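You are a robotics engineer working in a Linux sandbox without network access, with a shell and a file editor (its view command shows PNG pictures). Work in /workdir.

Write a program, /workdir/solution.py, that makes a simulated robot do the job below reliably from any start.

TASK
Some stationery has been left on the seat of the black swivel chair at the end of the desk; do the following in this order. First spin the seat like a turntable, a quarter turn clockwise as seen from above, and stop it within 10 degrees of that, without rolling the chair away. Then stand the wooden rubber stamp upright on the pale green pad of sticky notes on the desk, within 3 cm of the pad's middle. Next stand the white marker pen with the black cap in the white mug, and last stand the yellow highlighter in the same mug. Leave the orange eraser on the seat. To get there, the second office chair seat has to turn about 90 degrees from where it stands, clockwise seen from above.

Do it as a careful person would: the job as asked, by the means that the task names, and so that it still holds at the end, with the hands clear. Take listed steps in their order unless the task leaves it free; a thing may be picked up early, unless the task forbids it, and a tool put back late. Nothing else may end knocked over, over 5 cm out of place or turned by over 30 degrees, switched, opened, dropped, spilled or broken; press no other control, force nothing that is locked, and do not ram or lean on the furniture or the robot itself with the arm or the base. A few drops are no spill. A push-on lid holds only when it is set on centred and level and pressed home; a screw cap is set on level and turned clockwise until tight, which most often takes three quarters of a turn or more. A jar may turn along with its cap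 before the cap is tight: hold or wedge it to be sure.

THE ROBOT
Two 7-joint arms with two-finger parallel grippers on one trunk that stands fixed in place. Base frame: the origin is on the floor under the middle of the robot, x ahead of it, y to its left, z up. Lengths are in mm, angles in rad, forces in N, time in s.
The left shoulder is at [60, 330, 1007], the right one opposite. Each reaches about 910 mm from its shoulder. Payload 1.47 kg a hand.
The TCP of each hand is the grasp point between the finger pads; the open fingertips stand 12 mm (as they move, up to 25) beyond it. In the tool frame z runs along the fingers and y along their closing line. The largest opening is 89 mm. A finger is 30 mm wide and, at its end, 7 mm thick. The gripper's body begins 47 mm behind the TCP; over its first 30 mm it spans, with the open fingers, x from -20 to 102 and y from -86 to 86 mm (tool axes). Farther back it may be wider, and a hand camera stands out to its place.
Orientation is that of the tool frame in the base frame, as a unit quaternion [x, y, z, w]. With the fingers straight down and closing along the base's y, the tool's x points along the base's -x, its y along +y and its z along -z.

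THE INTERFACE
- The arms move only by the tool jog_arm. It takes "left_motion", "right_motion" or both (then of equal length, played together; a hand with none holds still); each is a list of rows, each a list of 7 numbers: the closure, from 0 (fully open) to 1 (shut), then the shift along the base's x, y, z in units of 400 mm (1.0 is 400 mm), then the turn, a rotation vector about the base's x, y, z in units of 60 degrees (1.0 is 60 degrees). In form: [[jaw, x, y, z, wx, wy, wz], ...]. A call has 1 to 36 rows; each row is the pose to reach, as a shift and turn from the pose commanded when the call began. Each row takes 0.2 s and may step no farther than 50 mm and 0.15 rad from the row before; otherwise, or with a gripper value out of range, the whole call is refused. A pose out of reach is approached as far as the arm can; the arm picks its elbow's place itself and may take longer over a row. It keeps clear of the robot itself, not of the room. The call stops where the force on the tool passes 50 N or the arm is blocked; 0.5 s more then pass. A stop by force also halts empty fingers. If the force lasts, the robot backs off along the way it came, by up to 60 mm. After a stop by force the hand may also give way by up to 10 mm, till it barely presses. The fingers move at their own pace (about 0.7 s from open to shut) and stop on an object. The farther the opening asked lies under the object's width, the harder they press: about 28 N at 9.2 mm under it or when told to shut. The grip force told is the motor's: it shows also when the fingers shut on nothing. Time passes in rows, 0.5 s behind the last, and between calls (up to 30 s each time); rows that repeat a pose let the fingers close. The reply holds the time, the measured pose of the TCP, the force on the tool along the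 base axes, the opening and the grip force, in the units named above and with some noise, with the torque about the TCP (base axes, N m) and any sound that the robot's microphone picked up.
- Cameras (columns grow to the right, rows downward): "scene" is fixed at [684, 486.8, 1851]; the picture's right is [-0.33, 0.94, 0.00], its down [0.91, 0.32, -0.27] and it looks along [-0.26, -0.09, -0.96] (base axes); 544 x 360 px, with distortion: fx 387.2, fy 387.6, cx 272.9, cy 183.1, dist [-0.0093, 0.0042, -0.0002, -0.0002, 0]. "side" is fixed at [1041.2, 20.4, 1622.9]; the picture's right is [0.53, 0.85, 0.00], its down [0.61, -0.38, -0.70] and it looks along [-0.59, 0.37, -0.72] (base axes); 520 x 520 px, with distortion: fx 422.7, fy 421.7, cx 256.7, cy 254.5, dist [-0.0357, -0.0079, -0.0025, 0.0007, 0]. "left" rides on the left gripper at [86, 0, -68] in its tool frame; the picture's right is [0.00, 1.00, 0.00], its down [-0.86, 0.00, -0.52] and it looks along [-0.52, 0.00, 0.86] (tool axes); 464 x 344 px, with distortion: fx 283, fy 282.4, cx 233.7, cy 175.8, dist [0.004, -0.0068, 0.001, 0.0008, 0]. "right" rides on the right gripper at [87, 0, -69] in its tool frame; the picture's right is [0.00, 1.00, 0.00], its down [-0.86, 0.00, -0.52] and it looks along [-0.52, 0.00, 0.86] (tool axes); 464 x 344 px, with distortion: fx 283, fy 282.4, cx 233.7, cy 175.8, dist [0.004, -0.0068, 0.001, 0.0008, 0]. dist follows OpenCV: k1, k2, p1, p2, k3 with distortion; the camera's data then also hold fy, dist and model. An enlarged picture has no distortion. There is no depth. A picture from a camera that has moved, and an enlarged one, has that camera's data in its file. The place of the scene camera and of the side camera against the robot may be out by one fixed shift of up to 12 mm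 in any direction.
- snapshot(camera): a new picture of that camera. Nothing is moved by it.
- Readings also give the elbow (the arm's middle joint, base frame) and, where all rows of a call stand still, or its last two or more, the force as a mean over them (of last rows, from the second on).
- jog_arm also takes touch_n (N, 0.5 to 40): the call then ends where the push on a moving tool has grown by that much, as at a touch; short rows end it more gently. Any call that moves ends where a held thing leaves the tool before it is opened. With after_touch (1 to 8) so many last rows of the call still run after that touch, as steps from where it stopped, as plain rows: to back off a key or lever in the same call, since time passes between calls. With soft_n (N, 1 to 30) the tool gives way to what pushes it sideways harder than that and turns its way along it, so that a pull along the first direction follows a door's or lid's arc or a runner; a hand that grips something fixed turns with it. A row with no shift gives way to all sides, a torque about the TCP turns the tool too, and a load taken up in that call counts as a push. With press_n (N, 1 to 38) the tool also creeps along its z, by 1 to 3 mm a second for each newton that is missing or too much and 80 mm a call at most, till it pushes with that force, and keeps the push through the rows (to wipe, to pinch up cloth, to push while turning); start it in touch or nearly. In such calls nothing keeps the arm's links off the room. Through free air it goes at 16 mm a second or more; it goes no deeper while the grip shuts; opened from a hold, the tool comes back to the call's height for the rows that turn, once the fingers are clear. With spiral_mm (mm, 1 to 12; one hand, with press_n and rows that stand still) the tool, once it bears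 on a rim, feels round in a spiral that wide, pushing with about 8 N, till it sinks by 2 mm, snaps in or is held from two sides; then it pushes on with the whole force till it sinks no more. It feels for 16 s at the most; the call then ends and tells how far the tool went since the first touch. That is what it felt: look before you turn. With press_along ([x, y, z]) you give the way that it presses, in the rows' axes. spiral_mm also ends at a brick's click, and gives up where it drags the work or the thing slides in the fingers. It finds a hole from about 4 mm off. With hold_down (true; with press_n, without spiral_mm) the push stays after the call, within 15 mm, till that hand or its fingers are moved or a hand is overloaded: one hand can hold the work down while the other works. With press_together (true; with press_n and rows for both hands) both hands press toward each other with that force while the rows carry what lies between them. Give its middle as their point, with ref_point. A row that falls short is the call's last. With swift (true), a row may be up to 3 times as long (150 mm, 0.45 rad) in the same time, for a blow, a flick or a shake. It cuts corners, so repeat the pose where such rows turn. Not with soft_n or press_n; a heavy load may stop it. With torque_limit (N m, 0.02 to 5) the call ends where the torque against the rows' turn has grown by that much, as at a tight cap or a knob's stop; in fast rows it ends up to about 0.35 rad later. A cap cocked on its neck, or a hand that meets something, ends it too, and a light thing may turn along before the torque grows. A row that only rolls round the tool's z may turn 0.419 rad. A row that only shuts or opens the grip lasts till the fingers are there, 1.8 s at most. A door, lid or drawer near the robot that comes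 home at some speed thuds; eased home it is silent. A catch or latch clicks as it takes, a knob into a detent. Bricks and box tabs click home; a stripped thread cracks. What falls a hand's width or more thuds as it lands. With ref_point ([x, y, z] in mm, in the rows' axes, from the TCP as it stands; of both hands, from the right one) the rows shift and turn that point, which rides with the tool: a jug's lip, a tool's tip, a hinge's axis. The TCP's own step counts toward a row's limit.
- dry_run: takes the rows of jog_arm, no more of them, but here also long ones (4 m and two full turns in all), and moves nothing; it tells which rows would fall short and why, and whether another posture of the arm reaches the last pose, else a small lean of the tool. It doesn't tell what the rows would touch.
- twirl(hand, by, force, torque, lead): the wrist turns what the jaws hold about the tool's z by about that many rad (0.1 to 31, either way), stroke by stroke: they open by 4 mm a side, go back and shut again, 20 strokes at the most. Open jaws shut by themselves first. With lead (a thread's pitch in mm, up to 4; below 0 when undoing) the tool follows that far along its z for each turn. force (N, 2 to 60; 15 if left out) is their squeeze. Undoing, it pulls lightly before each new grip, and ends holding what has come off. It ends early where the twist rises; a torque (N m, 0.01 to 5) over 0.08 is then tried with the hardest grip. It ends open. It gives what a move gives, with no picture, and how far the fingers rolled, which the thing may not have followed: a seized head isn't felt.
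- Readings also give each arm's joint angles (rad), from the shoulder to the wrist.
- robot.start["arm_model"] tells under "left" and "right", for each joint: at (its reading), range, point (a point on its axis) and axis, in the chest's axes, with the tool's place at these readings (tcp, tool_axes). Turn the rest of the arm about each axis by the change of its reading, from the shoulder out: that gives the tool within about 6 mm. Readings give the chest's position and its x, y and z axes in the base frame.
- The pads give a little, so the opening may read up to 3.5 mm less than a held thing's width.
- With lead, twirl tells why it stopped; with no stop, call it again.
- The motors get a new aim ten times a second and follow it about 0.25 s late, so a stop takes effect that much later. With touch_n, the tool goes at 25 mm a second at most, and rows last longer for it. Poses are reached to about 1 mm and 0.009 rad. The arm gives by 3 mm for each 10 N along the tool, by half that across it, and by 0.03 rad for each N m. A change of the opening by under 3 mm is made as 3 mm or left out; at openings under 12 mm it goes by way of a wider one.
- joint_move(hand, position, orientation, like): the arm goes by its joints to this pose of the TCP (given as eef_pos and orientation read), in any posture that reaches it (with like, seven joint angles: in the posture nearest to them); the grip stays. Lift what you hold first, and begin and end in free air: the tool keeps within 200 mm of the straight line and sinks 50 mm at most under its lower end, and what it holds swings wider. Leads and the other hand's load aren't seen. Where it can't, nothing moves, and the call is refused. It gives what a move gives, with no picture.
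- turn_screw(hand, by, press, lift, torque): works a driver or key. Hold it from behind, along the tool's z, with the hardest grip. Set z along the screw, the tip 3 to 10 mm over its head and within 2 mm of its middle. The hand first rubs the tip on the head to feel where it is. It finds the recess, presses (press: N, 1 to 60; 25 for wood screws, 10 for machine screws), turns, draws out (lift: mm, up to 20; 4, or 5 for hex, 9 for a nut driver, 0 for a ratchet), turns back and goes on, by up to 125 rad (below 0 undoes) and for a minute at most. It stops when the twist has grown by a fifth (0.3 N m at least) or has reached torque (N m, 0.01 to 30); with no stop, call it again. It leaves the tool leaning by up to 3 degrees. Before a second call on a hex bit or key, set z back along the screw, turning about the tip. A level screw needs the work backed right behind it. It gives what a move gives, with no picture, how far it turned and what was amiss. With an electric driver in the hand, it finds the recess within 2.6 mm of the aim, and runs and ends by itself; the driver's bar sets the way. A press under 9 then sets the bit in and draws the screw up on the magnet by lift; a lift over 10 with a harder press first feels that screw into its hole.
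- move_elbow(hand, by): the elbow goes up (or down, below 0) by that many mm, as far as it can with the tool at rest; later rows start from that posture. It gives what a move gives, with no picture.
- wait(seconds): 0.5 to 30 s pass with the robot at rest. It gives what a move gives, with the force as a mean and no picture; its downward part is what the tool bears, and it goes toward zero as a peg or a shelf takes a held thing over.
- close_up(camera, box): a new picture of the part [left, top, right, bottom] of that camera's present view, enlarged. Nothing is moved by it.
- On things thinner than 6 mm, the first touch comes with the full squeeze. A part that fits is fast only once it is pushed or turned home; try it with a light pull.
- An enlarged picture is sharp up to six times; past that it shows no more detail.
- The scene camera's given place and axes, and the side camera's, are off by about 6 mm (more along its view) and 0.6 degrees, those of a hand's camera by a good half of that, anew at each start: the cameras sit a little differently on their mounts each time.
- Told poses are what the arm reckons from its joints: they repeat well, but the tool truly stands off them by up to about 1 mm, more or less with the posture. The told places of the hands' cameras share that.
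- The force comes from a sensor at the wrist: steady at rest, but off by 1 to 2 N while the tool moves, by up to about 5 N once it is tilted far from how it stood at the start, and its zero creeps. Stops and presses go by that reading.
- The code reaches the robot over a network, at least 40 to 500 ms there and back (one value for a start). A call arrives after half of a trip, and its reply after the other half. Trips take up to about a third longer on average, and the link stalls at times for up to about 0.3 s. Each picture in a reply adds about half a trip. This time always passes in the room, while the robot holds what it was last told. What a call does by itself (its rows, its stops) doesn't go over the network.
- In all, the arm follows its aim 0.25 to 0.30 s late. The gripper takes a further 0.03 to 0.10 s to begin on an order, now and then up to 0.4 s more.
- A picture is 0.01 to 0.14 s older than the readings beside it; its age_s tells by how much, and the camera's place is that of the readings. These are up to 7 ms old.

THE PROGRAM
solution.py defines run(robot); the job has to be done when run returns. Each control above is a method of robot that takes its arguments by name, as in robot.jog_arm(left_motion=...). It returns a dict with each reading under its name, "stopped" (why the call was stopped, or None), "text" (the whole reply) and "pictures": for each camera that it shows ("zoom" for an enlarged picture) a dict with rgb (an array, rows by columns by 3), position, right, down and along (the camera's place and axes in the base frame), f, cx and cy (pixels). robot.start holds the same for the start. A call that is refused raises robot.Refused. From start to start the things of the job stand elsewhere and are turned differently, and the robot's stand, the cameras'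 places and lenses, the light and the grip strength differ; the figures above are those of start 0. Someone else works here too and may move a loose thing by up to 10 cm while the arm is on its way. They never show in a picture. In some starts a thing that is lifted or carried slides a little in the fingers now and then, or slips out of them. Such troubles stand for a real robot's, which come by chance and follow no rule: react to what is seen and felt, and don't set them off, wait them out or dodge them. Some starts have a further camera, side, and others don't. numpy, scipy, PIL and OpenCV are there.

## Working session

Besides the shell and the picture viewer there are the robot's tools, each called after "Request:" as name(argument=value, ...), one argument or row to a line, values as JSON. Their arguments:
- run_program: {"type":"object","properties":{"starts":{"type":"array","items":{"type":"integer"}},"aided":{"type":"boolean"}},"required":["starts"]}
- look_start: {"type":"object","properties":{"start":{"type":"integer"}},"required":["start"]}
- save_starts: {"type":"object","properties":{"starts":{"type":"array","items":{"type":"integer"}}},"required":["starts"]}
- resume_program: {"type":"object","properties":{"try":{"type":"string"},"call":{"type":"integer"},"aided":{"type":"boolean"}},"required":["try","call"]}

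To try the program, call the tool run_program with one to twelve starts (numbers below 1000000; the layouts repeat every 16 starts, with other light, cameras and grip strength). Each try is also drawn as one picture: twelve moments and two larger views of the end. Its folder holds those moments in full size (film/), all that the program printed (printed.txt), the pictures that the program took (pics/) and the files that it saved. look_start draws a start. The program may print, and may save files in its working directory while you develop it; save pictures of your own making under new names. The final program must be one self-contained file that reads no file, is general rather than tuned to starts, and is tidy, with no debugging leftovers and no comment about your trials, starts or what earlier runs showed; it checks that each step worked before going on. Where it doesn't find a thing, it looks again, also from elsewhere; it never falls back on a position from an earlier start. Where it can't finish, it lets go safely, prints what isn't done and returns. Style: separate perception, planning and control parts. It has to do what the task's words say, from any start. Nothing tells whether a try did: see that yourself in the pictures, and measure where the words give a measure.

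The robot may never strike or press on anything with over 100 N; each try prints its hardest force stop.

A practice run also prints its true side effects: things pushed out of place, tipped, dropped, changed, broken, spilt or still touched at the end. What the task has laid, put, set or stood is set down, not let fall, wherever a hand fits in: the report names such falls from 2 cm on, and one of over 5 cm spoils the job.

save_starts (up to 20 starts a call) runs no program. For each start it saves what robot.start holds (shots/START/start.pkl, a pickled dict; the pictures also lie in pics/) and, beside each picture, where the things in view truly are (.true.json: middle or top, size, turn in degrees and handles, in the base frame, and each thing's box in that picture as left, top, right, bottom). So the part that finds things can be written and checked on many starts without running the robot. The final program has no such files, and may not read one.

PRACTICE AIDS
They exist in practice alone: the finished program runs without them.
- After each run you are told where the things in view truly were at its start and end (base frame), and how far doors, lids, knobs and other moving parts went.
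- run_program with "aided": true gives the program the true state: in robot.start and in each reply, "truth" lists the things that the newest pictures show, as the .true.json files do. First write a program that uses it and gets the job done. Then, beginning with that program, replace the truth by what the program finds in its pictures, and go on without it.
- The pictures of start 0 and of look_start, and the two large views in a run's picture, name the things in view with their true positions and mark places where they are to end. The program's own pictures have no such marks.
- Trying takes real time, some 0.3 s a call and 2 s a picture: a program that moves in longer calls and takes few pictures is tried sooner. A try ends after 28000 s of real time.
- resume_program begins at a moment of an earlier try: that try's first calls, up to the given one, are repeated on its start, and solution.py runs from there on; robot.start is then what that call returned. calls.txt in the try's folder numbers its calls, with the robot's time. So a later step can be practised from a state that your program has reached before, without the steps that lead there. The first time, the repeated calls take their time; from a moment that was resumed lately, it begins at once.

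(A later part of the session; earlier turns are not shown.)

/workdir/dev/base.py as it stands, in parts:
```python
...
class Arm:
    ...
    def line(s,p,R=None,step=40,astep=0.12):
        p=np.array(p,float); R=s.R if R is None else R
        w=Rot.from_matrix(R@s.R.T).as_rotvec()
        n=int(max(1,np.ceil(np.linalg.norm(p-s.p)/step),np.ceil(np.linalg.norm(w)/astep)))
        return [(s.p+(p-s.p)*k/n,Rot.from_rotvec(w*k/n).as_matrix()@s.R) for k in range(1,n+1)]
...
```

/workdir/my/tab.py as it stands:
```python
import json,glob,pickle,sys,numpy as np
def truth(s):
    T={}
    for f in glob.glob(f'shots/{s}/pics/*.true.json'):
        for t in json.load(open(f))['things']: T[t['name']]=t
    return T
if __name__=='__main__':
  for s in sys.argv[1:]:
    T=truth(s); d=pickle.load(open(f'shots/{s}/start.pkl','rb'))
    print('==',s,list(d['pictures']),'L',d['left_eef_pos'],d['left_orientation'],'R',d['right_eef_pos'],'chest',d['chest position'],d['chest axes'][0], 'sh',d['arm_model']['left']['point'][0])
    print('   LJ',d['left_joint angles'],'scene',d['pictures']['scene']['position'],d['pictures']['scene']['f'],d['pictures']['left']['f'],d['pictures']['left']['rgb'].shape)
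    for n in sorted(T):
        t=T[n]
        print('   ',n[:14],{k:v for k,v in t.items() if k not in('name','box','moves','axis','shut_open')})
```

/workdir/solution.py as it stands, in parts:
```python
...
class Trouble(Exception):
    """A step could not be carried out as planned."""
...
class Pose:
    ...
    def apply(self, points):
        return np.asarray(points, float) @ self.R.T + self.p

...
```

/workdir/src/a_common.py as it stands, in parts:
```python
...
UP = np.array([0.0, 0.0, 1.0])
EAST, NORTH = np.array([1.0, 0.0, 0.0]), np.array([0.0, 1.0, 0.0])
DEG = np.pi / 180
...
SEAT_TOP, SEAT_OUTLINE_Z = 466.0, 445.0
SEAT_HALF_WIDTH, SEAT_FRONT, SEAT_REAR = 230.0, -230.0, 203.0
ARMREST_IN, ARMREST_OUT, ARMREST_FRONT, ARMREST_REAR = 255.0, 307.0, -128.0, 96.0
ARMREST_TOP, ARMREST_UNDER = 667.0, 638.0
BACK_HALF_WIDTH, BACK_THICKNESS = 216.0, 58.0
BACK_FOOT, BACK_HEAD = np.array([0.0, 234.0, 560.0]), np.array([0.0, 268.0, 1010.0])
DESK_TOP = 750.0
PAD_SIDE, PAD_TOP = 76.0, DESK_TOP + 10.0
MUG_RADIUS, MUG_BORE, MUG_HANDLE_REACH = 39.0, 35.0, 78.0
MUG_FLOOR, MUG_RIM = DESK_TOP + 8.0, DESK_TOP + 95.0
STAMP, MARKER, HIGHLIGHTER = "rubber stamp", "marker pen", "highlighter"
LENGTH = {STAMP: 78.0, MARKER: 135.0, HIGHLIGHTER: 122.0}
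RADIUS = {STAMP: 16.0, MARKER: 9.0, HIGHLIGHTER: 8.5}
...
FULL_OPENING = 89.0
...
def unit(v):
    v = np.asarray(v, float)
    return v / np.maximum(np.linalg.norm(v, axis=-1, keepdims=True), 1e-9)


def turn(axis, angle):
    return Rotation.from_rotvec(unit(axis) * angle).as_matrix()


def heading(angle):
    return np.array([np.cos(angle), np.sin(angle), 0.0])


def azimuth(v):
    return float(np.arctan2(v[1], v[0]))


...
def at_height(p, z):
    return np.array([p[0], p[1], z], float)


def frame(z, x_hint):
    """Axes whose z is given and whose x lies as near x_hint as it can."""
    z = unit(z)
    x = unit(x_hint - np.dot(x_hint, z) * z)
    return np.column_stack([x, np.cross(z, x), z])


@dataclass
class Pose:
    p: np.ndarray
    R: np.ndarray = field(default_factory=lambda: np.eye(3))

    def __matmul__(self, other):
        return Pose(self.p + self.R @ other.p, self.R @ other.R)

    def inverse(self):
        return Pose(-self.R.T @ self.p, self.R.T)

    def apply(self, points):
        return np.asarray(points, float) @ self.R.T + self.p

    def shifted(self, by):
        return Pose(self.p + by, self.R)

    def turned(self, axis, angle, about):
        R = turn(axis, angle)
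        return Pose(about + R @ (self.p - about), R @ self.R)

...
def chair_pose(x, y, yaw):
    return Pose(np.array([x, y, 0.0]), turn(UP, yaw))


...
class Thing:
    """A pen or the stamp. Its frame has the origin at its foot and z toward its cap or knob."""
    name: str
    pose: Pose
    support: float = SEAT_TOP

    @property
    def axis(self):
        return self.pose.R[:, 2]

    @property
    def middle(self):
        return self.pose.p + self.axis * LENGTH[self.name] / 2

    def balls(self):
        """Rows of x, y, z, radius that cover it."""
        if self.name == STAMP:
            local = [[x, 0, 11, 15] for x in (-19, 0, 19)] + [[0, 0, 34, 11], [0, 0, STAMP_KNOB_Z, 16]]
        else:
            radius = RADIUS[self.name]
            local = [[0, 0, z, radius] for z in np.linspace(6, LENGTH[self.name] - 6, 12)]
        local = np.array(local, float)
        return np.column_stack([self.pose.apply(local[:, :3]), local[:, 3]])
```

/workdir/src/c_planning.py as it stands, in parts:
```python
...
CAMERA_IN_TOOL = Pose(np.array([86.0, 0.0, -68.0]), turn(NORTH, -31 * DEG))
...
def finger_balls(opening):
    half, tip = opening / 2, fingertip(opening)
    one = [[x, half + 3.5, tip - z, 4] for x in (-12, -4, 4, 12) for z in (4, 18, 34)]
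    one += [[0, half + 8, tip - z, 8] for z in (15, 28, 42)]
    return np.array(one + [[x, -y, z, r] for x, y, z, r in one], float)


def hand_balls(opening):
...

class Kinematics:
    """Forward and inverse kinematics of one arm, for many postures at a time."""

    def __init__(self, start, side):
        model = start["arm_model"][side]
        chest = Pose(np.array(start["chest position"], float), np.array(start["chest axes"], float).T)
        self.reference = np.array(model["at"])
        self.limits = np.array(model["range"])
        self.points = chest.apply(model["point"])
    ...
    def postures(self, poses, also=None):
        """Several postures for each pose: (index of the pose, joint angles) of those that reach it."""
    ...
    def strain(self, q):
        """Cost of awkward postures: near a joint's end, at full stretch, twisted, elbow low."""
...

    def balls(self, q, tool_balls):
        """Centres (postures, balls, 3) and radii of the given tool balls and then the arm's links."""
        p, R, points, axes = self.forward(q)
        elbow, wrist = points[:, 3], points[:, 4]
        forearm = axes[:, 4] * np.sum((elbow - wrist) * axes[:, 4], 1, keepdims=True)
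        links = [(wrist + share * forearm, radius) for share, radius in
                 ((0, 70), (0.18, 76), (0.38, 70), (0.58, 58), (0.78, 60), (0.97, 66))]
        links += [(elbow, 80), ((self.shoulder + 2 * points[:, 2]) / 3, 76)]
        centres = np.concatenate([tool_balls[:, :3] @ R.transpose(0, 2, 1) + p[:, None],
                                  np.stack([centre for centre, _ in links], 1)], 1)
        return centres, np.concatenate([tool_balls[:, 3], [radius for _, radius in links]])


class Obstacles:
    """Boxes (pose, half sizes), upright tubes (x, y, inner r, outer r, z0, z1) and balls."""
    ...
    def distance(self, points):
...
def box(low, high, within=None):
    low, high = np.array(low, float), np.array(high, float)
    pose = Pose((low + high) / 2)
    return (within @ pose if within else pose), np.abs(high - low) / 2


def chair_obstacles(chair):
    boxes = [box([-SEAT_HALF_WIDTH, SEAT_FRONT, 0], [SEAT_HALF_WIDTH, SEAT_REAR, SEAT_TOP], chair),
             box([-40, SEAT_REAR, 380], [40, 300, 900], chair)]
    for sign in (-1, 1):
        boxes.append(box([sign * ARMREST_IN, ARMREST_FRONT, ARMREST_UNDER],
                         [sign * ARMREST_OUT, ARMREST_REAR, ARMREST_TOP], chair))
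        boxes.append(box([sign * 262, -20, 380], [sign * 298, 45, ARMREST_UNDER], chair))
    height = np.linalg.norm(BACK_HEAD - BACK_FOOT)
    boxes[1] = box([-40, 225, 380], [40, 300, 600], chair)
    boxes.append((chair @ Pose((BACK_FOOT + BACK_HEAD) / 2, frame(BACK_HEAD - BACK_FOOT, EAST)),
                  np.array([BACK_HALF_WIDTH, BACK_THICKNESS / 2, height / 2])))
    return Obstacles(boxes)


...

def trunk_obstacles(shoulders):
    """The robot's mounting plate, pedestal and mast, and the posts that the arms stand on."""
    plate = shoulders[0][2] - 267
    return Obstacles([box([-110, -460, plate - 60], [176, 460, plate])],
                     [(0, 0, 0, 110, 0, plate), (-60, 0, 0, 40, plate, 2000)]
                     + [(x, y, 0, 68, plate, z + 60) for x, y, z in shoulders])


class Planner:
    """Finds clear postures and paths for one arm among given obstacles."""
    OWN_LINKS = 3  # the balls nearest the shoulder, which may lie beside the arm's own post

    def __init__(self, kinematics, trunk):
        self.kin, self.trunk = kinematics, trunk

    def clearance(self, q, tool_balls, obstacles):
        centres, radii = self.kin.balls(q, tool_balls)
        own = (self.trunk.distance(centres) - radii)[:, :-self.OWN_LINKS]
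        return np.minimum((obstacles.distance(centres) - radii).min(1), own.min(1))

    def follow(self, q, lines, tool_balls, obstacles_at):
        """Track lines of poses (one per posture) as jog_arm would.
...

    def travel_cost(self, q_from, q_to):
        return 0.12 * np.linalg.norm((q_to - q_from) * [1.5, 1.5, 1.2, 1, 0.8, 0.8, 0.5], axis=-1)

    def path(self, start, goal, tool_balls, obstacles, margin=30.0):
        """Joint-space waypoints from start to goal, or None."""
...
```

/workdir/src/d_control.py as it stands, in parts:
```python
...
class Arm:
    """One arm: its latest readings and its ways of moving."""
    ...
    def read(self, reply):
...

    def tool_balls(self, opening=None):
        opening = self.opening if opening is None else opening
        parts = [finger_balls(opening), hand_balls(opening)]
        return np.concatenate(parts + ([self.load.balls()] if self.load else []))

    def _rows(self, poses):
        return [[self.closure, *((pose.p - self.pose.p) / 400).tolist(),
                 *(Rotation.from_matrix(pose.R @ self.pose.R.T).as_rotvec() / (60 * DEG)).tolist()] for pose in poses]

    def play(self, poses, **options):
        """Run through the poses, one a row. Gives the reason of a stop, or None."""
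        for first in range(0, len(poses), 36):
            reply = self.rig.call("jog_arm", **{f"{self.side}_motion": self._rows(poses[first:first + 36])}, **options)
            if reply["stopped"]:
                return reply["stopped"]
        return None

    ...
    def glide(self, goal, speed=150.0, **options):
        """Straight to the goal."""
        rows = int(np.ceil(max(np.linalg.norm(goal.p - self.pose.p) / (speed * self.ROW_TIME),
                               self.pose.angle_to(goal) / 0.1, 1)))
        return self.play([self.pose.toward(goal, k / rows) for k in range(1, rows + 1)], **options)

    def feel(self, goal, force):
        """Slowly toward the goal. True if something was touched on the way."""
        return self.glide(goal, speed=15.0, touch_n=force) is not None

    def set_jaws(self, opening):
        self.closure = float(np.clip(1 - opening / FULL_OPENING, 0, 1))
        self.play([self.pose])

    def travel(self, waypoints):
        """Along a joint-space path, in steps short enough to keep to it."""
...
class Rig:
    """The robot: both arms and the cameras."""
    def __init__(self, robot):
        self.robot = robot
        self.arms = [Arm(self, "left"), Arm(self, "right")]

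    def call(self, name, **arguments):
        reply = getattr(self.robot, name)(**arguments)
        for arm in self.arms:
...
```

```bash
cd /workdir/src; python3 - <<'E'
s=open('a_common.py').read()
s=s.replace("255.0, 307.0, -128.0, 96.0","250.0, 312.0, -128.0, 96.0")
s=s.replace('''    def balls(self):
''','''    @property
    def upright(self):
        return self.axis[2] > np.cos(15 * DEG)

    def balls(self):
''')
open('a_common.py','w').write(s)
s=open('c_planning.py').read()
a=s.index("def chair_obstacles"); b=s.index("def trunk_obstacles")
s=s[:a]+'''def chair_obstacles(chair, sunk=0.0):
    boxes = [box([-SEAT_HALF_WIDTH, SEAT_FRONT, 0], [SEAT_HALF_WIDTH, SEAT_REAR, SEAT_TOP - sunk], chair),
             box([-40, 225, 380], [40, 300, 600], chair),
             (chair @ Pose((BACK_FOOT + BACK_HEAD) / 2, frame(BACK_HEAD - BACK_FOOT, EAST)),
              np.array([BACK_HALF_WIDTH, BACK_THICKNESS / 2, np.linalg.norm(BACK_HEAD - BACK_FOOT) / 2]))]
    for sign in (-1, 1):
        boxes += [box([sign * ARMREST_IN, ARMREST_FRONT, ARMREST_UNDER],
                      [sign * ARMREST_OUT, ARMREST_REAR, ARMREST_TOP], chair),
                  box([sign * 265, -20, 380], [sign * 297, 45, ARMREST_UNDER], chair)]
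    return Obstacles(boxes)


def mug_obstacles(mug, sunk=0.0):
    return Obstacles(tubes=[(mug[0], mug[1], MUG_BORE, MUG_RADIUS, DESK_TOP, MUG_RIM - sunk),
                            (mug[0], mug[1], MUG_RADIUS, MUG_HANDLE_REACH, DESK_TOP, MUG_RIM - 8 - sunk)])


'''+s[b:]
s=s.replace('''class Kinematics:''','''def tool_balls(opening, load=None):
    return np.concatenate([finger_balls(opening), hand_balls(opening)] + ([load.balls()] if load else []))


class Kinematics:''')
s=s.replace("def balls(self, q, tool_balls):","def balls(self, q, tool):").replace("tool_balls[:, :3]","tool[:, :3]").replace("tool_balls[:, 3]","tool[:, 3]")
a=s.index("class Planner:")
head,tail=s[:a],s[a:]
tail=tail.replace("tool_balls","tool")
tail=tail.replace('''    def travel_cost(self''','''    def approaches(self, goals, backs, tool, obstacles, costs=None):
        """Clear straight approaches to the goals from goal + back, cheapest first."""
        index, q = self.kin.postures(goals)
        clear = self.clearance(q, tool, obstacles) > 2 if len(q) else []
        index, q = index[clear], q[clear]
        if not len(q):
            return []
        lines = [[goals[i].shifted(share * backs[i]) for share in (0, 0.15, 0.4, 0.7, 1)] for i in index]
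        track, gaps, strains = self.follow(q, lines, tool, lambda step: obstacles)
        cost = strains.max(1) + tightness(gaps.min(1)) + (0 if costs is None else np.asarray(costs)[index])
        return [Approach(index[k], lines[k][0], lines[k][-1], track[k, -1], cost[k])
                for k in np.argsort(cost) if gaps[k].min() > 2]

    def travel_cost(self''')
head+='''@dataclass
class Approach:
    """A straight way in: from the hover pose, where the arm has the posture q, to the goal."""
    index: int
    goal: Pose
    hover: Pose
    q: np.ndarray
    cost: float


def tightness(gap):
    return (np.maximum(0, 14 - gap) / 5) ** 2


'''
tail+='''
def plan_turns(planner, chair, angle, surroundings):
    """Grips on the chair to swivel it by the angle: (approach, angle it can make), best first."""
    handles = [(np.array([sign * (ARMREST_IN + ARMREST_OUT) / 2, y, ARMREST_TOP - 11]), EAST, 0.0)
               for sign in (-1, 1) for y in (-105, -60, 0, 45, 75)]
    handles += [(BACK_HEAD + [x, 0, -10], NORTH, 3.0) for x in (-160, -80, 0, 80, 160)]
    grips, costs = [], []
    for (place, closing, cost), tilt, side in itertools.product(handles, (-35, -25, -12, 0, 12, 25, 35), (-1, 1)):
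        grips.append(chair @ Pose(place, turn(closing, tilt * DEG) @ frame(-UP, side * np.cross(closing, UP))))
        costs.append(cost + abs(tilt) / 40)
    tool = tool_balls(FULL_OPENING)
    backs = [-110 * grip.R[:, 2] for grip in grips]
    ways = planner.approaches(grips, backs, tool, chair_obstacles(chair) + surroundings, costs)
    if not ways:
        return []
    angles = np.linspace(0, angle, int(abs(angle) / (9 * DEG)) + 2)

    def sweep(poses, q):
        lines = [[pose.turned(UP, a, chair.p) for a in angles] for pose in poses]
        return planner.follow(q, lines, tool, lambda k: chair_obstacles(chair.turned(UP, angles[k], chair.p)) + surroundings)

    q = np.array([way.q for way in ways])
    _, hover_gaps, _ = sweep([way.hover for way in ways], q)
    _, gaps, strains = sweep([way.goal for way in ways], q)
    steps = np.cumprod((gaps > 9) & (strains < 3), axis=1).astype(bool)
    plans = []
    for k, way in enumerate(ways):
        ends = np.flatnonzero(steps[k] & (hover_gaps[k] > 9))
        if len(ends) and ends[-1] > 0:
            made = angles[ends[-1]]
            plans.append((way.cost + strains[k, :ends[-1] + 1].max() + (made != angle) * (8 - 4 * made / angle), way, made))
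    return [(way, made) for _, way, made in sorted(plans, key=lambda plan: plan[0])]


# A grasp's slant is the angle between the fingers and the thing's way down once it stands:
# 0 is from straight above, 90 from the side with the camera on top, -90 with the camera below.
SLANTS_STANDING = (0, 20, 35, 50, -20, -35, -50)
SLANTS_LYING = (80, 90, 70, 60, 100, -70, -55, -45)
GRIP_FROM_TOP = {STAMP: RADIUS[STAMP], MARKER: 20.0, HIGHLIGHTER: 12.0}
GRASP_OPENING = {STAMP: 58.0, MARKER: 40.0, HIGHLIGHTER: 40.0}
RELEASE_OPENING = {STAMP: 48.0, MARKER: 32.0, HIGHLIGHTER: 32.0}
TIP_GAP = 1.5


def lowest_finger(R, opening):
    """Height of the fingers' lowest point over the TCP."""
    balls = finger_balls(opening)
    return float((balls[:, :3] @ R[2] - balls[:, 3]).min())


@dataclass
class Grasp:
    """How to take a thing: which way round, at what slant, and the fingers' closing line."""
    flipped: bool
    slant: float
    closing: float
    roll: float = 0.0

    def pose(self, thing):
        up = -thing.axis if self.flipped else thing.axis
        point = thing.middle + up * (LENGTH[thing.name] / 2 - GRIP_FROM_TOP[thing.name])
        if thing.upright:
            up, y = UP, heading(self.closing)
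        else:
            y = turn(up, self.roll) @ unit(np.cross(up, UP)) * np.sign(self.slant)
            up, y = turn(UP, self.closing) @ up, turn(UP, self.closing) @ y
        across, slant = np.cross(up, y), self.slant * DEG
        R = np.column_stack([np.sin(slant) * up + np.cos(slant) * across, y, np.sin(slant) * across - np.cos(slant) * up])
        if thing.upright:
            return Pose(point - 5 * R[:, 2], R)
        lowest = min(lowest_finger(R, 2 * RADIUS[thing.name]), lowest_finger(R, GRASP_OPENING[thing.name]))
        depth = (thing.support + TIP_GAP - lowest - point[2]) / -R[2, 2]
        return Pose(point - depth * R[:, 2], R)

    def load(self, thing):
        """The thing in the tool frame once the fingers have centred it."""
        settled = thing.pose if thing.upright else thing.pose.turned(UP, self.closing, self.pose(thing).p)
        return Thing(thing.name, self.pose(thing).inverse() @ settled)


def plan_grasps(planner, thing, obstacles):
    """(grasp, approach) pairs, cheapest first."""
    if thing.upright:
        grasps = [Grasp(False, slant, closing * DEG) for slant in SLANTS_STANDING for closing in range(0, 360, 20)]
        costs = [abs(grasp.slant - 20) / 50 for grasp in grasps]
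    else:
        leans = ((0, 0), (12, 0), (-12, 0), (0, 18), (0, -18), (12, 18), (-12, 18), (12, -18), (-12, -18))
        grasps = [Grasp(flipped, slant, yaw * DEG, roll * DEG) for flipped in (False, True)[:1 + (thing.name != STAMP)]
                  for slant in SLANTS_LYING for roll, yaw in leans]
        costs = [abs(abs(grasp.slant) - 85) / 15 + 2 * (grasp.slant < 0) + 0.2 * grasp.flipped
                 + 12 * abs(grasp.roll) + 8 * abs(grasp.closing) for grasp in grasps]
    goals = [grasp.pose(thing) for grasp in grasps]
    backs = [120 * unit(UP - goal.R[:, 2]) for goal in goals]
    ways = planner.approaches(goals, backs, tool_balls(GRASP_OPENING[thing.name]), obstacles, costs)
    return [(grasps[way.index], way) for way in ways]


def standing_frame(load):
    """In the tool frame: origin at the end that goes down, z up along the thing, x away from the hand."""
    up, foot = load.axis, load.pose.p
    if load.name != STAMP and np.linalg.norm(foot) < np.linalg.norm(foot + up * LENGTH[load.name]):
        up, foot = -up, foot + up * LENGTH[load.name]
    across = np.cross(up, NORTH)
    return Pose(foot, frame(up, across * (1 if up[0] >= -0.05 else -1)))


def standing_pose(load, spot, bearing, lean):
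    """Tool pose that stands the load at the spot, the hand facing the bearing, its top leaning that way."""
    return Pose(spot, turn(UP, bearing) @ turn(NORTH, lean)) @ standing_frame(load).inverse()


def plan_standing(planner, load, spots, lean, rise, obstacles):
    """((bearing, spot), approach) pairs to stand the load down, cheapest first.

    spots(bearing) lists (spot, cost) for a hand that faces that way.
    """
    outward = azimuth(spots(0.0)[0][0] - planner.kin.shoulder)
    choices = [(outward + off * DEG, spot, cost + (off / 45) ** 2)
               for off in (0, -15, 15, -30, 30, -50, 50, -75, 75) for spot, cost in spots(outward + off * DEG)]
    goals = [standing_pose(load, spot, bearing, lean) for bearing, spot, _ in choices]
    ways = planner.approaches(goals, [rise * UP] * len(goals), tool_balls(RELEASE_OPENING[load.name]), obstacles,
                              [cost for _, _, cost in choices])
    return [(choices[way.index][:2], way) for way in ways]


def plan_views(planner, target, toward, distance, tool, obstacles):
    """Postures whose hand camera has the target in view from about that direction and distance."""
    poses, costs = [], []
    slope, bearing = np.arcsin(unit(toward)[2]), azimuth(toward)
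    for swing, tip, scale, roll in itertools.product((0, -25, 25, -55, 55), (0, -18, 18), (1, 1.35, 0.8), (0, 180)):
        along = np.cos(slope + tip * DEG) * heading(bearing + swing * DEG) + np.sin(slope + tip * DEG) * UP
        sideways = np.cross(UP, heading(bearing + swing * DEG))
        R = turn(along, roll * DEG) @ np.column_stack([np.cross(sideways, along) * -1, -sideways, along])
        camera = Pose(target - scale * distance * along, R @ turn(NORTH, 8 * DEG))
        poses.append(camera @ CAMERA_IN_TOOL.inverse())
        costs.append((swing / 30) ** 2 + (tip / 18) ** 2 + 12 * (scale - 1) ** 2)
    index, q = planner.kin.postures(poses)
    if not len(q):
        return []
    gap = planner.clearance(q, tool, obstacles)
    cost = np.array(costs)[index] + planner.kin.strain(q) + np.maximum(0, 70 - gap) / 20
    return [Approach(index[k], poses[index[k]], poses[index[k]], q[k], cost[k]) for k in np.argsort(cost) if gap[k] > 35]

'''
open('c_planning.py','w').write(head+tail)
s=open('d_control.py').read()
a=s.index("    def tool_balls"); b=s.index("    def _rows")
s=s[:a]+'''    def tool(self):
        return tool_balls(self.opening, self.load)

    def as_obstacle(self, q=None):
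        centres, radii = self.kin.balls(self.q if q is None else q, self.tool())
        return Obstacles(balls=[np.column_stack([centres[0], radii])[radii > low] for low in (0, 30, 55)])

'''+s[b:]
open('d_control.py','w').write(s)
E
cat > /workdir/dev/t6.py <<'E'
import sys,time,pickle; sys.path.insert(0,'/workdir/my')
src=''.join(open('/workdir/src/'+f).read() for f in ('a_common.py','c_planning.py')); exec(src)
import os; os.chdir('/workdir')
from tab import truth
np.set_printoptions(precision=2,suppress=True,linewidth=200)
def thing_of(t):
    n=t['name']; c=np.array(t['centre']); yaw=t['yaw']*DEG
    if n==STAMP: return Thing(n,Pose(at_height(c,SEAT_TOP),turn(UP,yaw)))
    a=heading(yaw); return Thing(n,Pose(at_height(c,SEAT_TOP+RADIUS[n])-a*LENGTH[n]/2,frame(a,UP)))
for st in map(int,sys.argv[1:]):
    d=pickle.load(open(f'shots/{st}/start.pkl','rb')); T=truth(st)
    kins=[Kinematics(d,s) for s in ('left','right')]; trunk=trunk_obstacles([k.shoulder for k in kins]); pl=Planner(kins[0],trunk)
    pv=T['second office chair seat']['pivot']; chair=chair_pose(pv[0],pv[1],0)
    desk=lambda sunk: Obstacles([box([pv[0]-270,-2000,700],[2000,pv[1]-380,750-sunk])])
    t=time.time(); left=-np.pi/2; c=chair; out=[]
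    while abs(left)>.01:
        P=plan_turns(pl,c,left,desk(0))
        if not P: out.append('STUCK'); break
        w,made=P[0]; l=c.inverse()@w.goal; out.append((l.p.round(),round(np.degrees(np.arccos(-l.R[2,2]))),round(made/DEG),round(w.cost,1))); left-=made; c=c.turned(UP,made,c.p)
    print(st,'turn',out,round(time.time()-t,1))
    c=chair.turned(UP,-np.pi/2,chair.p)
    things={n:thing_of(T[n]) for n in (STAMP,MARKER,HIGHLIGHTER)}
    for x in things.values(): x.pose=x.pose.turned(UP,-np.pi/2,chair.p)
    er=np.array([[pv[0]+60+k,pv[1],470,12] for k in (-20,0,20)])
    mug=np.array(T['mug']['centre']); mug=at_height(mug-19*heading(T['mug']['yaw']*DEG),MUG_FLOOR); pad=at_height(T['sticky notes']['centre'],PAD_TOP)
    for n in list(things):
        th=things.pop(n); t=time.time()
        ob=chair_obstacles(c,12)+desk(12)+mug_obstacles(mug,10)+Obstacles(balls=[er]+[o.balls() for o in things.values()])
        G=plan_grasps(pl,th,ob); best={}
        for g,w in G: best.setdefault(g.slant,(g,w))
        res=[]
        for sl,(g,w) in best.items():
            S=plan_standing(pl,g.load(th),lambda b:[(pad if n==STAMP else mug,0)],0 if n==STAMP else 11*DEG,60 if n==STAMP else 125,ob)
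            res.append((round(w.cost+(S[0][1].cost if S else 99),1),sl,g.flipped,round(g.closing/DEG),round(g.roll/DEG),round(w.cost,1)))
        print('   ',n,sorted(res)[:3],round(time.time()-t,1))
E
cd /workdir/dev; python3 t6.py {0..15} 2>&1 | sed 's/np.float64//g; s/array//g'
```

```text
0 turn [(([-281.,   75.,  656.]), 12, -90, (0.5))] 0.9
    rubber stamp [((0.0), 20, False, 140, 0, (0.0)), ((0.4), 0, False, 320, 0, (0.4)), ((0.4), 35, False, 140, 0, (0.3))] 0.8
    marker pen [((0.8), 80, True, 0, 0, (0.5)), ((1.5), 70, True, 0, 0, (1.2)), ((2.0), 60, True, 0, 0, (1.9))] 0.8
    highlighter [((0.6), 80, False, 0, 0, (0.3)), ((1.3), 70, False, 0, 0, (1.0)), ((1.8), 60, False, 0, 0, (1.7))] 0.9
1 turn [(([-281.,   75.,  656.]), 12, -90, (0.5))] 0.8
    rubber stamp [((0.0), 20, False, 280, 0, (0.0)), ((0.3), 35, False, 40, 0, (0.3)), ((0.4), 0, False, 280, 0, (0.4))] 0.9
    marker pen [((3.3), 80, True, 0, -12, (3.1)), ((3.6), 90, True, 0, -12, (3.1)), ((4.0), 70, True, 18, 0, (3.9))] 0.6
    highlighter [((0.7), 80, True, 0, 0, (0.5)), ((1.3), 70, True, 0, 0, (1.2)), ((1.9), 60, True, 0, 0, (1.9))] 0.7
2 turn [(([-281., -105.,  656.]), 0, -90, (0.2))] 1.3
    rubber stamp [((0.2), 20, False, 280, 0, (0.0)), ((0.3), 35, False, 140, 0, (0.3)), ((0.7), 50, False, 340, 0, (0.7))] 0.8
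    marker pen [((0.4), 80, False, 0, 0, (0.3)), ((1.1), 70, False, 0, 0, (1.0)), ((1.8), 90, False, 0, 0, (0.3))] 0.8
    highlighter [((0.6), 80, True, 0, 0, (0.5)), ((1.3), 70, True, 0, 0, (1.2)), ((1.9), 60, True, 0, 0, (1.9))] 0.7
3 turn [(([-281.,   75.,  656.]), 12, -90, (0.5))] 0.9
    rubber stamp [((0.1), 20, False, 60, 0, (0.0)), ((0.4), 0, False, 340, 0, (0.4)), ((0.8), 35, False, 160, 0, (0.3))] 0.9
    marker pen [((0.6), 80, False, 0, 0, (0.3)), ((1.3), 70, False, 0, 0, (1.0)), ((1.8), 60, False, 0, 0, (1.7))] 0.9
    highlighter [((0.8), 80, True, 0, 0, (0.6)), ((1.5), 70, True, 0, 0, (1.2)), ((2.2), 60, True, 0, 0, (2.1))] 0.7
4 turn [(([-281.,   75.,  656.]), 25, -74, (1.6)), (([-281.,   75.,  656.]), 0, -16, (0.0))] 1.4
    rubber stamp [((0.0), 20, False, 160, 0, (0.0)), ((0.4), 35, False, 180, 0, (0.3)), ((0.7), 50, False, 60, 0, (0.6))] 0.8
    marker pen [((0.7), 80, True, 0, 0, (0.5)), ((1.3), 70, True, 0, 0, (1.2)), ((1.9), 60, True, 0, 0, (1.9))] 0.7
    highlighter [((0.5), 80, False, 0, 0, (0.3)), ((1.1), 70, False, 0, 0, (1.0)), ((1.7), 60, False, 0, 0, (1.7))] 0.7
5 turn [(([-281.,   75.,  656.]), 12, -90, (0.5))] 0.8
    rubber stamp [((0.0), 20, False, 140, 0, (0.0)), ((0.4), 0, False, 320, 0, (0.4)), ((0.4), 35, False, 140, 0, (0.3))] 0.7
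    marker pen [((0.6), 80, False, 0, 0, (0.3)), ((1.3), 70, False, 0, 0, (1.0)), ((1.8), 60, False, 0, 0, (1.8))] 0.7
    highlighter [((0.7), 80, False, 0, 0, (0.4)), ((1.5), 70, True, 0, 0, (1.2)), ((1.9), 60, True, 0, 0, (1.9))] 0.8
6 turn [(([-281.,   75.,  656.]), 12, -90, (0.5))] 0.8
    rubber stamp [((0.7), 35, False, 240, 0, (0.7)), ((0.7), 50, False, 160, 0, (0.6)), ((1.0), -20, False, 320, 0, (0.8))] 0.5
    marker pen [((0.6), 80, False, 0, 0, (0.3)), ((1.1), 70, False, 0, 0, (1.0)), ((1.7), 60, False, 0, 0, (1.7))] 0.9
    highlighter [((3.1), 80, False, 0, -12, (2.9)), ((3.5), 90, False, 0, 0, (0.4)), ((3.7), 70, False, 0, -12, (3.6))] 0.7
7 turn [(([-281.,   75.,  656.]), 12, -90, (0.5))] 0.9
    rubber stamp [((0.0), 20, False, 160, 0, (0.0)), ((0.4), 0, False, 240, 0, (0.4)), ((0.4), 35, False, 160, 0, (0.3))] 0.8
    marker pen [((0.7), 80, False, 0, 0, (0.3)), ((1.3), 70, False, 0, 0, (1.0)), ((2.3), 60, False, 0, 0, (1.7))] 0.8
    highlighter [((0.7), 80, False, 0, 0, (0.3)), ((1.5), 70, True, 0, 0, (1.2)), ((2.1), 60, True, 0, 0, (1.9))] 0.7
8 turn [(([-281.,   75.,  656.]), 12, -90, (0.5))] 0.8
    rubber stamp [((0.0), 20, False, 160, 0, (0.0)), ((0.3), 35, False, 180, 0, (0.3)), ((0.4), 0, False, 320, 0, (0.4))] 0.8
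    marker pen [((0.8), 80, True, 0, 0, (0.6)), ((1.5), 70, True, 0, 0, (1.2)), ((2.1), 60, True, 0, 0, (2.0))] 0.7
    highlighter [((0.7), 80, True, 0, 0, (0.5)), ((1.5), 70, True, 0, 0, (1.2)), ((3.5), -70, True, 0, 0, (3.2))] 0.7
9 turn [(([-281.,   75.,  656.]), 12, -90, (0.5))] 0.8
    rubber stamp [((0.0), 20, False, 220, 0, (0.0)), ((0.3), 35, False, 240, 0, (0.3)), ((0.8), 50, False, 180, 0, (0.7))] 0.7
    marker pen [((0.6), 80, False, 0, 0, (0.3)), ((1.3), 70, False, 0, 0, (1.1)), ((1.9), 90, False, 0, 0, (0.4))] 0.9
    highlighter [((3.3), 80, False, 0, 12, (3.0)), ((3.7), 90, True, 0, 0, (0.5)), ((3.8), 70, False, 0, 12, (3.6))] 0.8
10 turn [(([-281.,   75.,  656.]), 12, -90, (0.5))] 0.9
    rubber stamp [((0.0), 20, False, 320, 0, (0.0)), ((0.3), 35, False, 60, 0, (0.3)), ((0.4), 0, False, 240, 0, (0.4))] 0.8
    marker pen [((0.6), 80, False, 0, 0, (0.3)), ((1.3), 70, False, 0, 0, (1.0)), ((1.9), 60, True, 0, 0, (1.9))] 0.9
    highlighter [((0.8), 80, True, 0, 0, (0.5)), ((1.5), 70, True, 0, 0, (1.2)), ((1.9), 60, True, 0, 0, (1.9))] 0.7
11 turn [(([-281.,   75.,  656.]), 25, -74, (1.6)), (([-281.,   75.,  656.]), 0, -16, (0.0))] 1.5
    rubber stamp [((0.0), 20, False, 160, 0, (0.0)), ((0.3), 35, False, 160, 0, (0.3)), ((0.7), 50, False, 60, 0, (0.6))] 0.8
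    marker pen [((0.5), 80, False, 0, 0, (0.3)), ((1.1), 70, False, 0, 0, (1.0)), ((1.7), 60, False, 0, 0, (1.7))] 0.9
    highlighter [((0.7), 80, True, 0, 0, (0.5)), ((1.3), 70, True, 0, 0, (1.2)), ((1.9), 60, True, 0, 0, (1.9))] 0.8
12 turn [(([-281.,   75.,  656.]), 12, -90, (0.5))] 0.9
    rubber stamp [((0.0), 20, False, 160, 0, (0.0)), ((0.3), 35, False, 160, 0, (0.3)), ((0.5), 0, False, 220, 0, (0.5))] 0.8
    marker pen [((0.8), 80, True, 0, 0, (0.5)), ((1.4), 70, True, 0, 0, (1.2)), ((2.0), 60, True, 0, 0, (2.0))] 0.8
    highlighter [((3.0), 80, False, 0, 0, (2.7)), ((3.3), 70, False, 0, 0, (3.2)), ((3.6), 60, False, 0, 0, (3.6))] 0.7
13 turn [(([-281., -105.,  656.]), 0, -90, (0.2))] 1.3
    rubber stamp [((0.0), 20, False, 240, 0, (0.0)), ((0.3), 35, False, 240, 0, (0.3)), ((0.8), 50, False, 180, 0, (0.8))] 0.6
    marker pen [((99.3), 80, False, 0, 0, (0.3)), ((99.4), 90, False, 0, 0, (0.4)), ((100.0), 70, False, 0, 0, (1.0))] 0.6
    highlighter [((99.5), 80, True, 0, 0, (0.5)), ((99.7), 90, True, 0, 0, (0.7)), ((100.2), 70, True, 0, 0, (1.2))] 0.4
14 turn [(([-281., -105.,  656.]), 0, -90, (0.2))] 1.3
    rubber stamp [((2.0), 35, False, 260, 0, (0.3)), ((99.0), 20, False, 260, 0, (0.0)), ((99.4), 0, False, 320, 0, (0.4))] 0.5
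    marker pen [((0.5), 80, False, 0, 0, (0.3)), ((1.1), 70, False, 0, 0, (1.0)), ((1.7), 60, False, 0, 0, (1.7))] 0.9
    highlighter [((0.7), 80, True, 0, 0, (0.5)), ((1.3), 70, True, 0, 0, (1.2)), ((1.9), 60, True, 0, 0, (1.9))] 0.7
15 turn [(([-281.,   75.,  656.]), 12, -90, (0.5))] 0.9
    rubber stamp [((0.0), 20, False, 140, 0, (0.0)), ((0.4), 0, False, 320, 0, (0.4)), ((0.7), 35, False, 140, 0, (0.3))] 0.9
    marker pen [((0.6), 80, False, 0, 0, (0.3)), ((1.1), 70, False, 0, 0, (1.0)), ((1.8), 60, False, 0, 0, (1.8))] 0.9
    highlighter [((0.6), 80, False, 0, 0, (0.3)), ((1.1), 70, False, 0, 0, (1.0)), ((1.7), 60, False, 0, 0, (1.7))] 0.8
```

```bash
cd /workdir/src; sed -i 's/R @ turn(NORTH, 8 \* DEG))/R @ turn(NORTH, -5 * DEG))/; s/np.column_stack(\[np.cross(sideways, along) \* -1, -sideways, along\])/np.column_stack([np.cross(along, sideways), -sideways, along])/' c_planning.py
cat > b_perception.py <<'E'

# ======================================================================================
# Perception
# ======================================================================================

class View:
    """A picture, freed of distortion, with its camera."""

    def __init__(self, picture):
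        self.place = np.array(picture["position"], float)
        self.axes = np.array([picture["right"], picture["down"], picture["along"]], float)
        self.focal = np.array([picture["f"], picture.get("fy", picture["f"])], float)
        self.centre = np.array([picture["cx"], picture["cy"]], float)
        self.rgb = np.ascontiguousarray(picture["rgb"], np.uint8)
        if picture.get("dist") is not None and np.any(picture["dist"]):
            K = np.array([[self.focal[0], 0, self.centre[0]], [0, self.focal[1], self.centre[1]], [0, 0, 1]])
            self.rgb = cv2.undistort(self.rgb, K, np.array(picture["dist"], float))
        self.size = np.array(self.rgb.shape[1::-1])

    def project(self, points):
        local = (np.asarray(points, float) - self.place) @ self.axes.T
        return local[..., :2] / np.maximum(local[..., 2:], 1.0) * self.focal + self.centre

    def on_plane(self, pixels, z):
        flat = (np.asarray(pixels, float) - self.centre) / self.focal
        rays = np.concatenate([flat, np.ones(flat.shape[:-1] + (1,))], -1) @ self.axes
        return self.place + rays * (z - self.place[2]) / np.minimum(rays[..., 2:], -1e-3)

    def shows(self, points, border=0):
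        pixels = self.project(points)
        return np.all((pixels >= border) & (pixels <= self.size - 1 - border), -1)

E
python3 - <<'E'
s=open('d_control.py').read()
s=s.replace('''        self.arms = [Arm(self, "left"), Arm(self, "right")]
''','''        self.arms = [Arm(self, "left"), Arm(self, "right")]
        self.first_views = {name: View(picture) for name, picture in robot.start["pictures"].items()}
        self.first_poses = {arm.side: arm.pose for arm in self.arms}
''')
s+='''    def snapshot(self, camera):
        return View(self.robot.snapshot(camera=camera)["pictures"][camera])

    def close_up(self, camera, centre, reach):
        """An enlarged picture of what lies within reach of the centre; None if that is out of view."""
        first = self.first_views[camera]
        for arm in self.arms:
            if arm.side == camera:
                centre = (self.first_poses[camera] @ arm.pose.inverse()).apply(centre)
        if not first.shows(centre, border=4):
            return None
        half = max(reach * first.focal[0] / ((centre - first.place) @ first.axes[2]), first.size[0] / 12)
        half = np.minimum(half, first.size / 2)
        middle = np.clip(first.project(centre), half, first.size - half)
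        corners = np.concatenate([np.ceil(middle - half), np.floor(middle + half)]).astype(int)
        return View(self.robot.close_up(camera=camera, box=corners.tolist())["pictures"]["zoom"])

'''
open('d_control.py','w').write(s)
E
cat > /workdir/dev/x3.py <<'E'
import json
np.set_printoptions(precision=1,suppress=True,linewidth=200)
class Spy:
    def __init__(s,robot):
        s._r=robot; s.start=robot.start; s.Refused=robot.Refused; s.T={t['name']:t for t in robot.start['truth']}; s.n=0; s.tag=''; s.last=robot.start; s.log=open('truth.jsonl','w')
    def __getattr__(s,name):
        def f(**kw):
            r=getattr(s._r,name)(**kw); s.n+=1
            if 'left_eef_pos' in r: s.last=r
            if r['stopped'] and 'as much as was asked' not in r['stopped']: print('   STOP',s.n,name,r['stopped'])
            for k in r:
                if 'sound' in k or 'hear' in k: print('   SOUND',s.n,k,r[k])
            if r['pictures']:
                for t in r['truth']: s.T[t['name']]=t
                s.log.write(json.dumps(dict(n=s.n,tag=s.tag,cam=kw.get('camera'),truth=r['truth'],state={k:v for k,v in s.last.items() if k.endswith(('eef_pos','orientation','opening','angles'))}))+'\n'); s.log.flush()
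            return r
        return f
def thing_of(t):
    n=t['name']; c=np.array(t['centre']); yaw=t['yaw']*DEG; sup=SEAT_TOP if c[2]<700 else DESK_TOP
    if n==STAMP:
        if t['tilt']>20: raise Trouble('stamp lying %s'%t)
        return Thing(n,Pose(at_height(c,sup),turn(UP,yaw)),sup)
    a=heading(yaw); return Thing(n,Pose(at_height(c,sup+RADIUS[n])-a*LENGTH[n]/2,frame(a,UP)),sup)
def brief(t): return {k:v for k,v in t.items() if k in('centre','yaw','tilt','foot_top_z','size')}
def run(robot):
    robot=Spy(robot); rig=Rig(robot); L,Rt=rig.arms; T=robot.T
    trunk=trunk_obstacles([a.kin.shoulder for a in rig.arms]); PL={a:Planner(a.kin,trunk) for a in rig.arms}
    def snap(tag,cam): robot.tag=tag; return rig.snapshot(cam)
    def zoom(tag,cam,c,r): robot.tag=tag; return rig.close_up(cam,np.array(c,float),r)
    C='second office chair seat'; pv=T[C]['pivot']
    chair=lambda: chair_pose(pv[0],pv[1],(T[C]['now']-90)*DEG)
    desk=lambda sunk: Obstacles([box([pv[0]-270,-2000,700],[2000,pv[1]-380,750-sunk])],[(pv[0]+275,pv[1]-654,0,120,750,955)])
    mug=lambda: at_height(np.array(T['mug']['centre'])-19*heading(T['mug']['yaw']*DEG),MUG_FLOOR)
    pad=lambda: at_height(T['sticky notes']['centre'],PAD_TOP)
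    def obst(sunk=0,skip=None):
        balls=[thing_of(T[n]).balls() for n in (STAMP,MARKER,HIGHLIGHTER) if n!=skip and T[n]['tilt']<10]
        if 'eraser' in T: balls.append(np.array([[*(np.array(T['eraser']['centre'])+k*heading(T['eraser']['yaw']*DEG)),12] for k in (-20,0,20)]))
        return chair_obstacles(chair(),sunk)+desk(sunk)+mug_obstacles(mug(),sunk)+Obstacles(balls=balls)
    def go(arm,ways,skip=None):
        for w in sorted(ways[:40],key=lambda w:w.cost+PL[arm].travel_cost(arm.q,w.q))[:8]:
            path=PL[arm].path(arm.q,w.q,arm.tool(),obst(0,skip)+rig.other(arm).as_obstacle())
            if path is None: print('   no path'); continue
            why=arm.travel(path)
            if why is None: return w
            print('   travel',why)
            if arm.load and arm.opening<6: raise Trouble('lost on the way')
        raise Trouble('no way')
    def view(arm,target,toward,dist,extra=Obstacles()):
        return go(arm,plan_views(PL[arm],target,toward,dist,arm.tool(),obst()+extra))
    for cam in rig.first_views: zoom('chair0',cam,[pv[0],pv[1],520],450)
    while abs(T[C]['now'])>4:
        c=chair(); P=plan_turns(PL[L],c,-T[C]['now']*DEG,desk(0)+Rt.as_obstacle())
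        P=[p for p in P if p[1]==P[0][1]]; w=go(L,[p[0] for p in P]); made=P[0][1]
        snap('armrest','left')
        L.glide(w.goal,60); L.set_jaws(0)
        n=int(abs(made)/(12*DEG))+1
        for k in range(n):
            rad=unit(at_height(L.pose.p-c.p,0)); rel=np.clip(L.force@rad/10,-2,2)*rad
            L.play([L.pose.turned(UP,made/n*s,c.p).shifted(rel*s) for s in np.linspace(0,1,8)[1:]])
        print('turn force',L.force,L.opening); L.set_jaws(89); L.glide(L.pose.shifted(-110*L.pose.R[:,2]),100)
        snap('chair1','scene'); print('seat',T[C]['now'])
    for name in (STAMP,MARKER,HIGHLIGHTER):
      for attempt in range(4):
        try:
            snap('any','scene')
            th=thing_of(T[name]); 
            arm=L
            if th.support==DESK_TOP and np.linalg.norm((mug()-L.kin.shoulder)[:2])>860: arm=Rt
            other=rig.other(arm); arm.set_jaws(89)
            if th.support==SEAT_TOP:
                c=chair(); view(L,at_height(c.p,SEAT_TOP),heading(azimuth(c.p-L.kin.shoulder))*.3-UP,520)
                snap('survey','left'); zoom('survey','left',at_height(c.p,SEAT_TOP),290)
            else:
                view(arm,th.middle,heading(azimuth(th.middle-arm.kin.shoulder))*.3-UP,400); snap('desk_survey',arm.side)
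            th=thing_of(T[name]); G=plan_grasps(PL[arm],th,obst(12,name)); best={}
            for g,w in G: best.setdefault(g.slant,(g,w))
            lean=0 if name==STAMP else 11*DEG; rise=60 if name==STAMP else 125
            def spots(b):
                if name==STAMP: return [(pad(),0)]
                if name==MARKER: return [(mug(),0)]
                return [(mug()-4*heading(b)+s*16*heading(b+np.pi/2),0) for s in (1,)]
            opts=[]
            for sl,(g,w) in best.items():
                S=plan_standing(PL[arm],g.load(th),spots,lean,rise,obst(12,name))
                opts.append((w.cost+(S[0][1].cost if S else 99),sl,S))
            cost,sl,S=min(opts,key=lambda o:o[0]); relay=not S
            if relay:
                spot=np.array([380,-200,0.]); toward=heading(azimuth(spot-other.kin.shoulder))-UP; view(other,at_height(spot,750),toward,450)
            else:
                (b,spot),w=S[0]; side=1 if other is Rt else -1
                view(other,spot+(40 if name==STAMP else 110)*UP,heading(b+side*np.pi/2)-.8*UP,400,arm.as_obstacle(w.q))
                snap('target',other.side); zoom('target',other.side,spot+50*UP,150)
            arm.set_jaws(GRASP_OPENING[name])
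            GG=[(g,w) for g,w in G if g.slant==sl]; w=go(arm,[w for g,w in GG],name); g=[g for g,ww in GG if ww is w][0]
            snap('hover',arm.side); zoom('hover',arm.side,th.middle,100)
            th2=thing_of(T[name]); d=np.linalg.norm(th2.middle-th.middle); print(name,'slant',sl,g,'moved',d)
            if d>8: raise Trouble('moved')
            goal=g.pose(th2); back=unit(w.hover.p-w.goal.p)
            arm.glide(goal.shifted(30*back),100); snap('near',arm.side); d=np.linalg.norm(thing_of(T[name]).middle-th2.middle)
            if d>5: arm.glide(w.hover); raise Trouble('moved late %s'%d)
            arm.glide(goal.shifted(8*back),60)
            t=arm.feel(goal,4); arm.set_jaws(0); print('   touched',t,'grip',arm.opening,arm.pose.p-goal.p,arm.force)
            if arm.opening<8: arm.set_jaws(40); arm.glide(w.hover); raise Trouble('empty')
            arm.load=g.load(th2)
            def held(tag):
                print('   ',tag,'n',robot.n,'open',arm.opening,'off',arm.pose.R.T@(np.array(T[name]['centre'])-arm.pose.apply(arm.load.middle)),brief(T[name]))
            snap('gripped',arm.side); held('gripped')
            why=arm.glide(w.hover,80); snap('lifted',arm.side); held('lifted')
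            if why or arm.opening<8: raise Trouble('lost in lift')
            if relay:
                goals=[]
                for yaw in range(0,360,30):
                    R=turn(UP,yaw*DEG)@goal.R; goals.append(Pose(at_height(spot,goal.p[2]-SEAT_TOP+DESK_TOP)-at_height(R@arm.load.middle,0),R))
                w=go(arm,PL[arm].approaches(goals,[80*UP]*len(goals),tool_balls(40),obst(12,name)),name)
                arm.glide(w.goal.shifted(10*UP),60); print('   relay touch',arm.feel(w.goal.shifted(-5*UP),3),arm.pose.p-w.goal.p); arm.set_jaws(40); arm.load=None; arm.glide(w.hover)
                snap('relay',arm.side); print('   relayed',brief(T[name])); view(arm,mug()+100*UP,heading(-1.6)-.8*UP,450); continue
            for k in range(3):
                m0=spots(0)[0][0]
                S=plan_standing(PL[arm],arm.load,spots,lean,rise,obst(12,name)+other.as_obstacle()); w=go(arm,[w for _,w in S],name)
                snap('over',arm.side); snap('over',other.side); zoom('over',other.side,m0+(50 if name==STAMP else 140)*UP,160); held('over')
                d=np.linalg.norm(spots(0)[0][0]-m0)
                if d<5: break
                print('   target moved',d)
            arm.glide(w.goal.shifted((20 if name==STAMP else 70)*UP),60); snap('low',other.side); held('low'); print('   target off',spots(0)[0][0]-m0)
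            t=arm.feel(w.goal.shifted(-12*UP),3); snap('down',other.side); held('down'); print('   touch',t,arm.pose.p-w.goal.p,arm.force)
            arm.set_jaws(RELEASE_OPENING[name]); arm.load=None
            away=unit(UP-arm.pose.R[:,2]) if name==STAMP else unit(.6*UP-at_height(arm.pose.R[:,2],0))
            arm.glide(arm.pose.shifted(50*away),50); arm.glide(arm.pose.shifted(70*UP),100)
            snap('placed',arm.side); zoom('placed',other.side,m0+60*UP,120); print('   placed',brief(T[name]),np.array(T[name]['centre'])-(pad() if name==STAMP else mug()),'seat',T[C]['now'])
            break
        except Trouble as e:
            print('TROUBLE',e); arm.load=None; robot.wait(seconds=1); snap('trouble','scene'); snap('trouble',arm.side); print('   ',brief(T[name]))
E
cd /workdir; cat src/[a-d]_*.py dev/x3.py > solution.py
```

```text
(no output)
```

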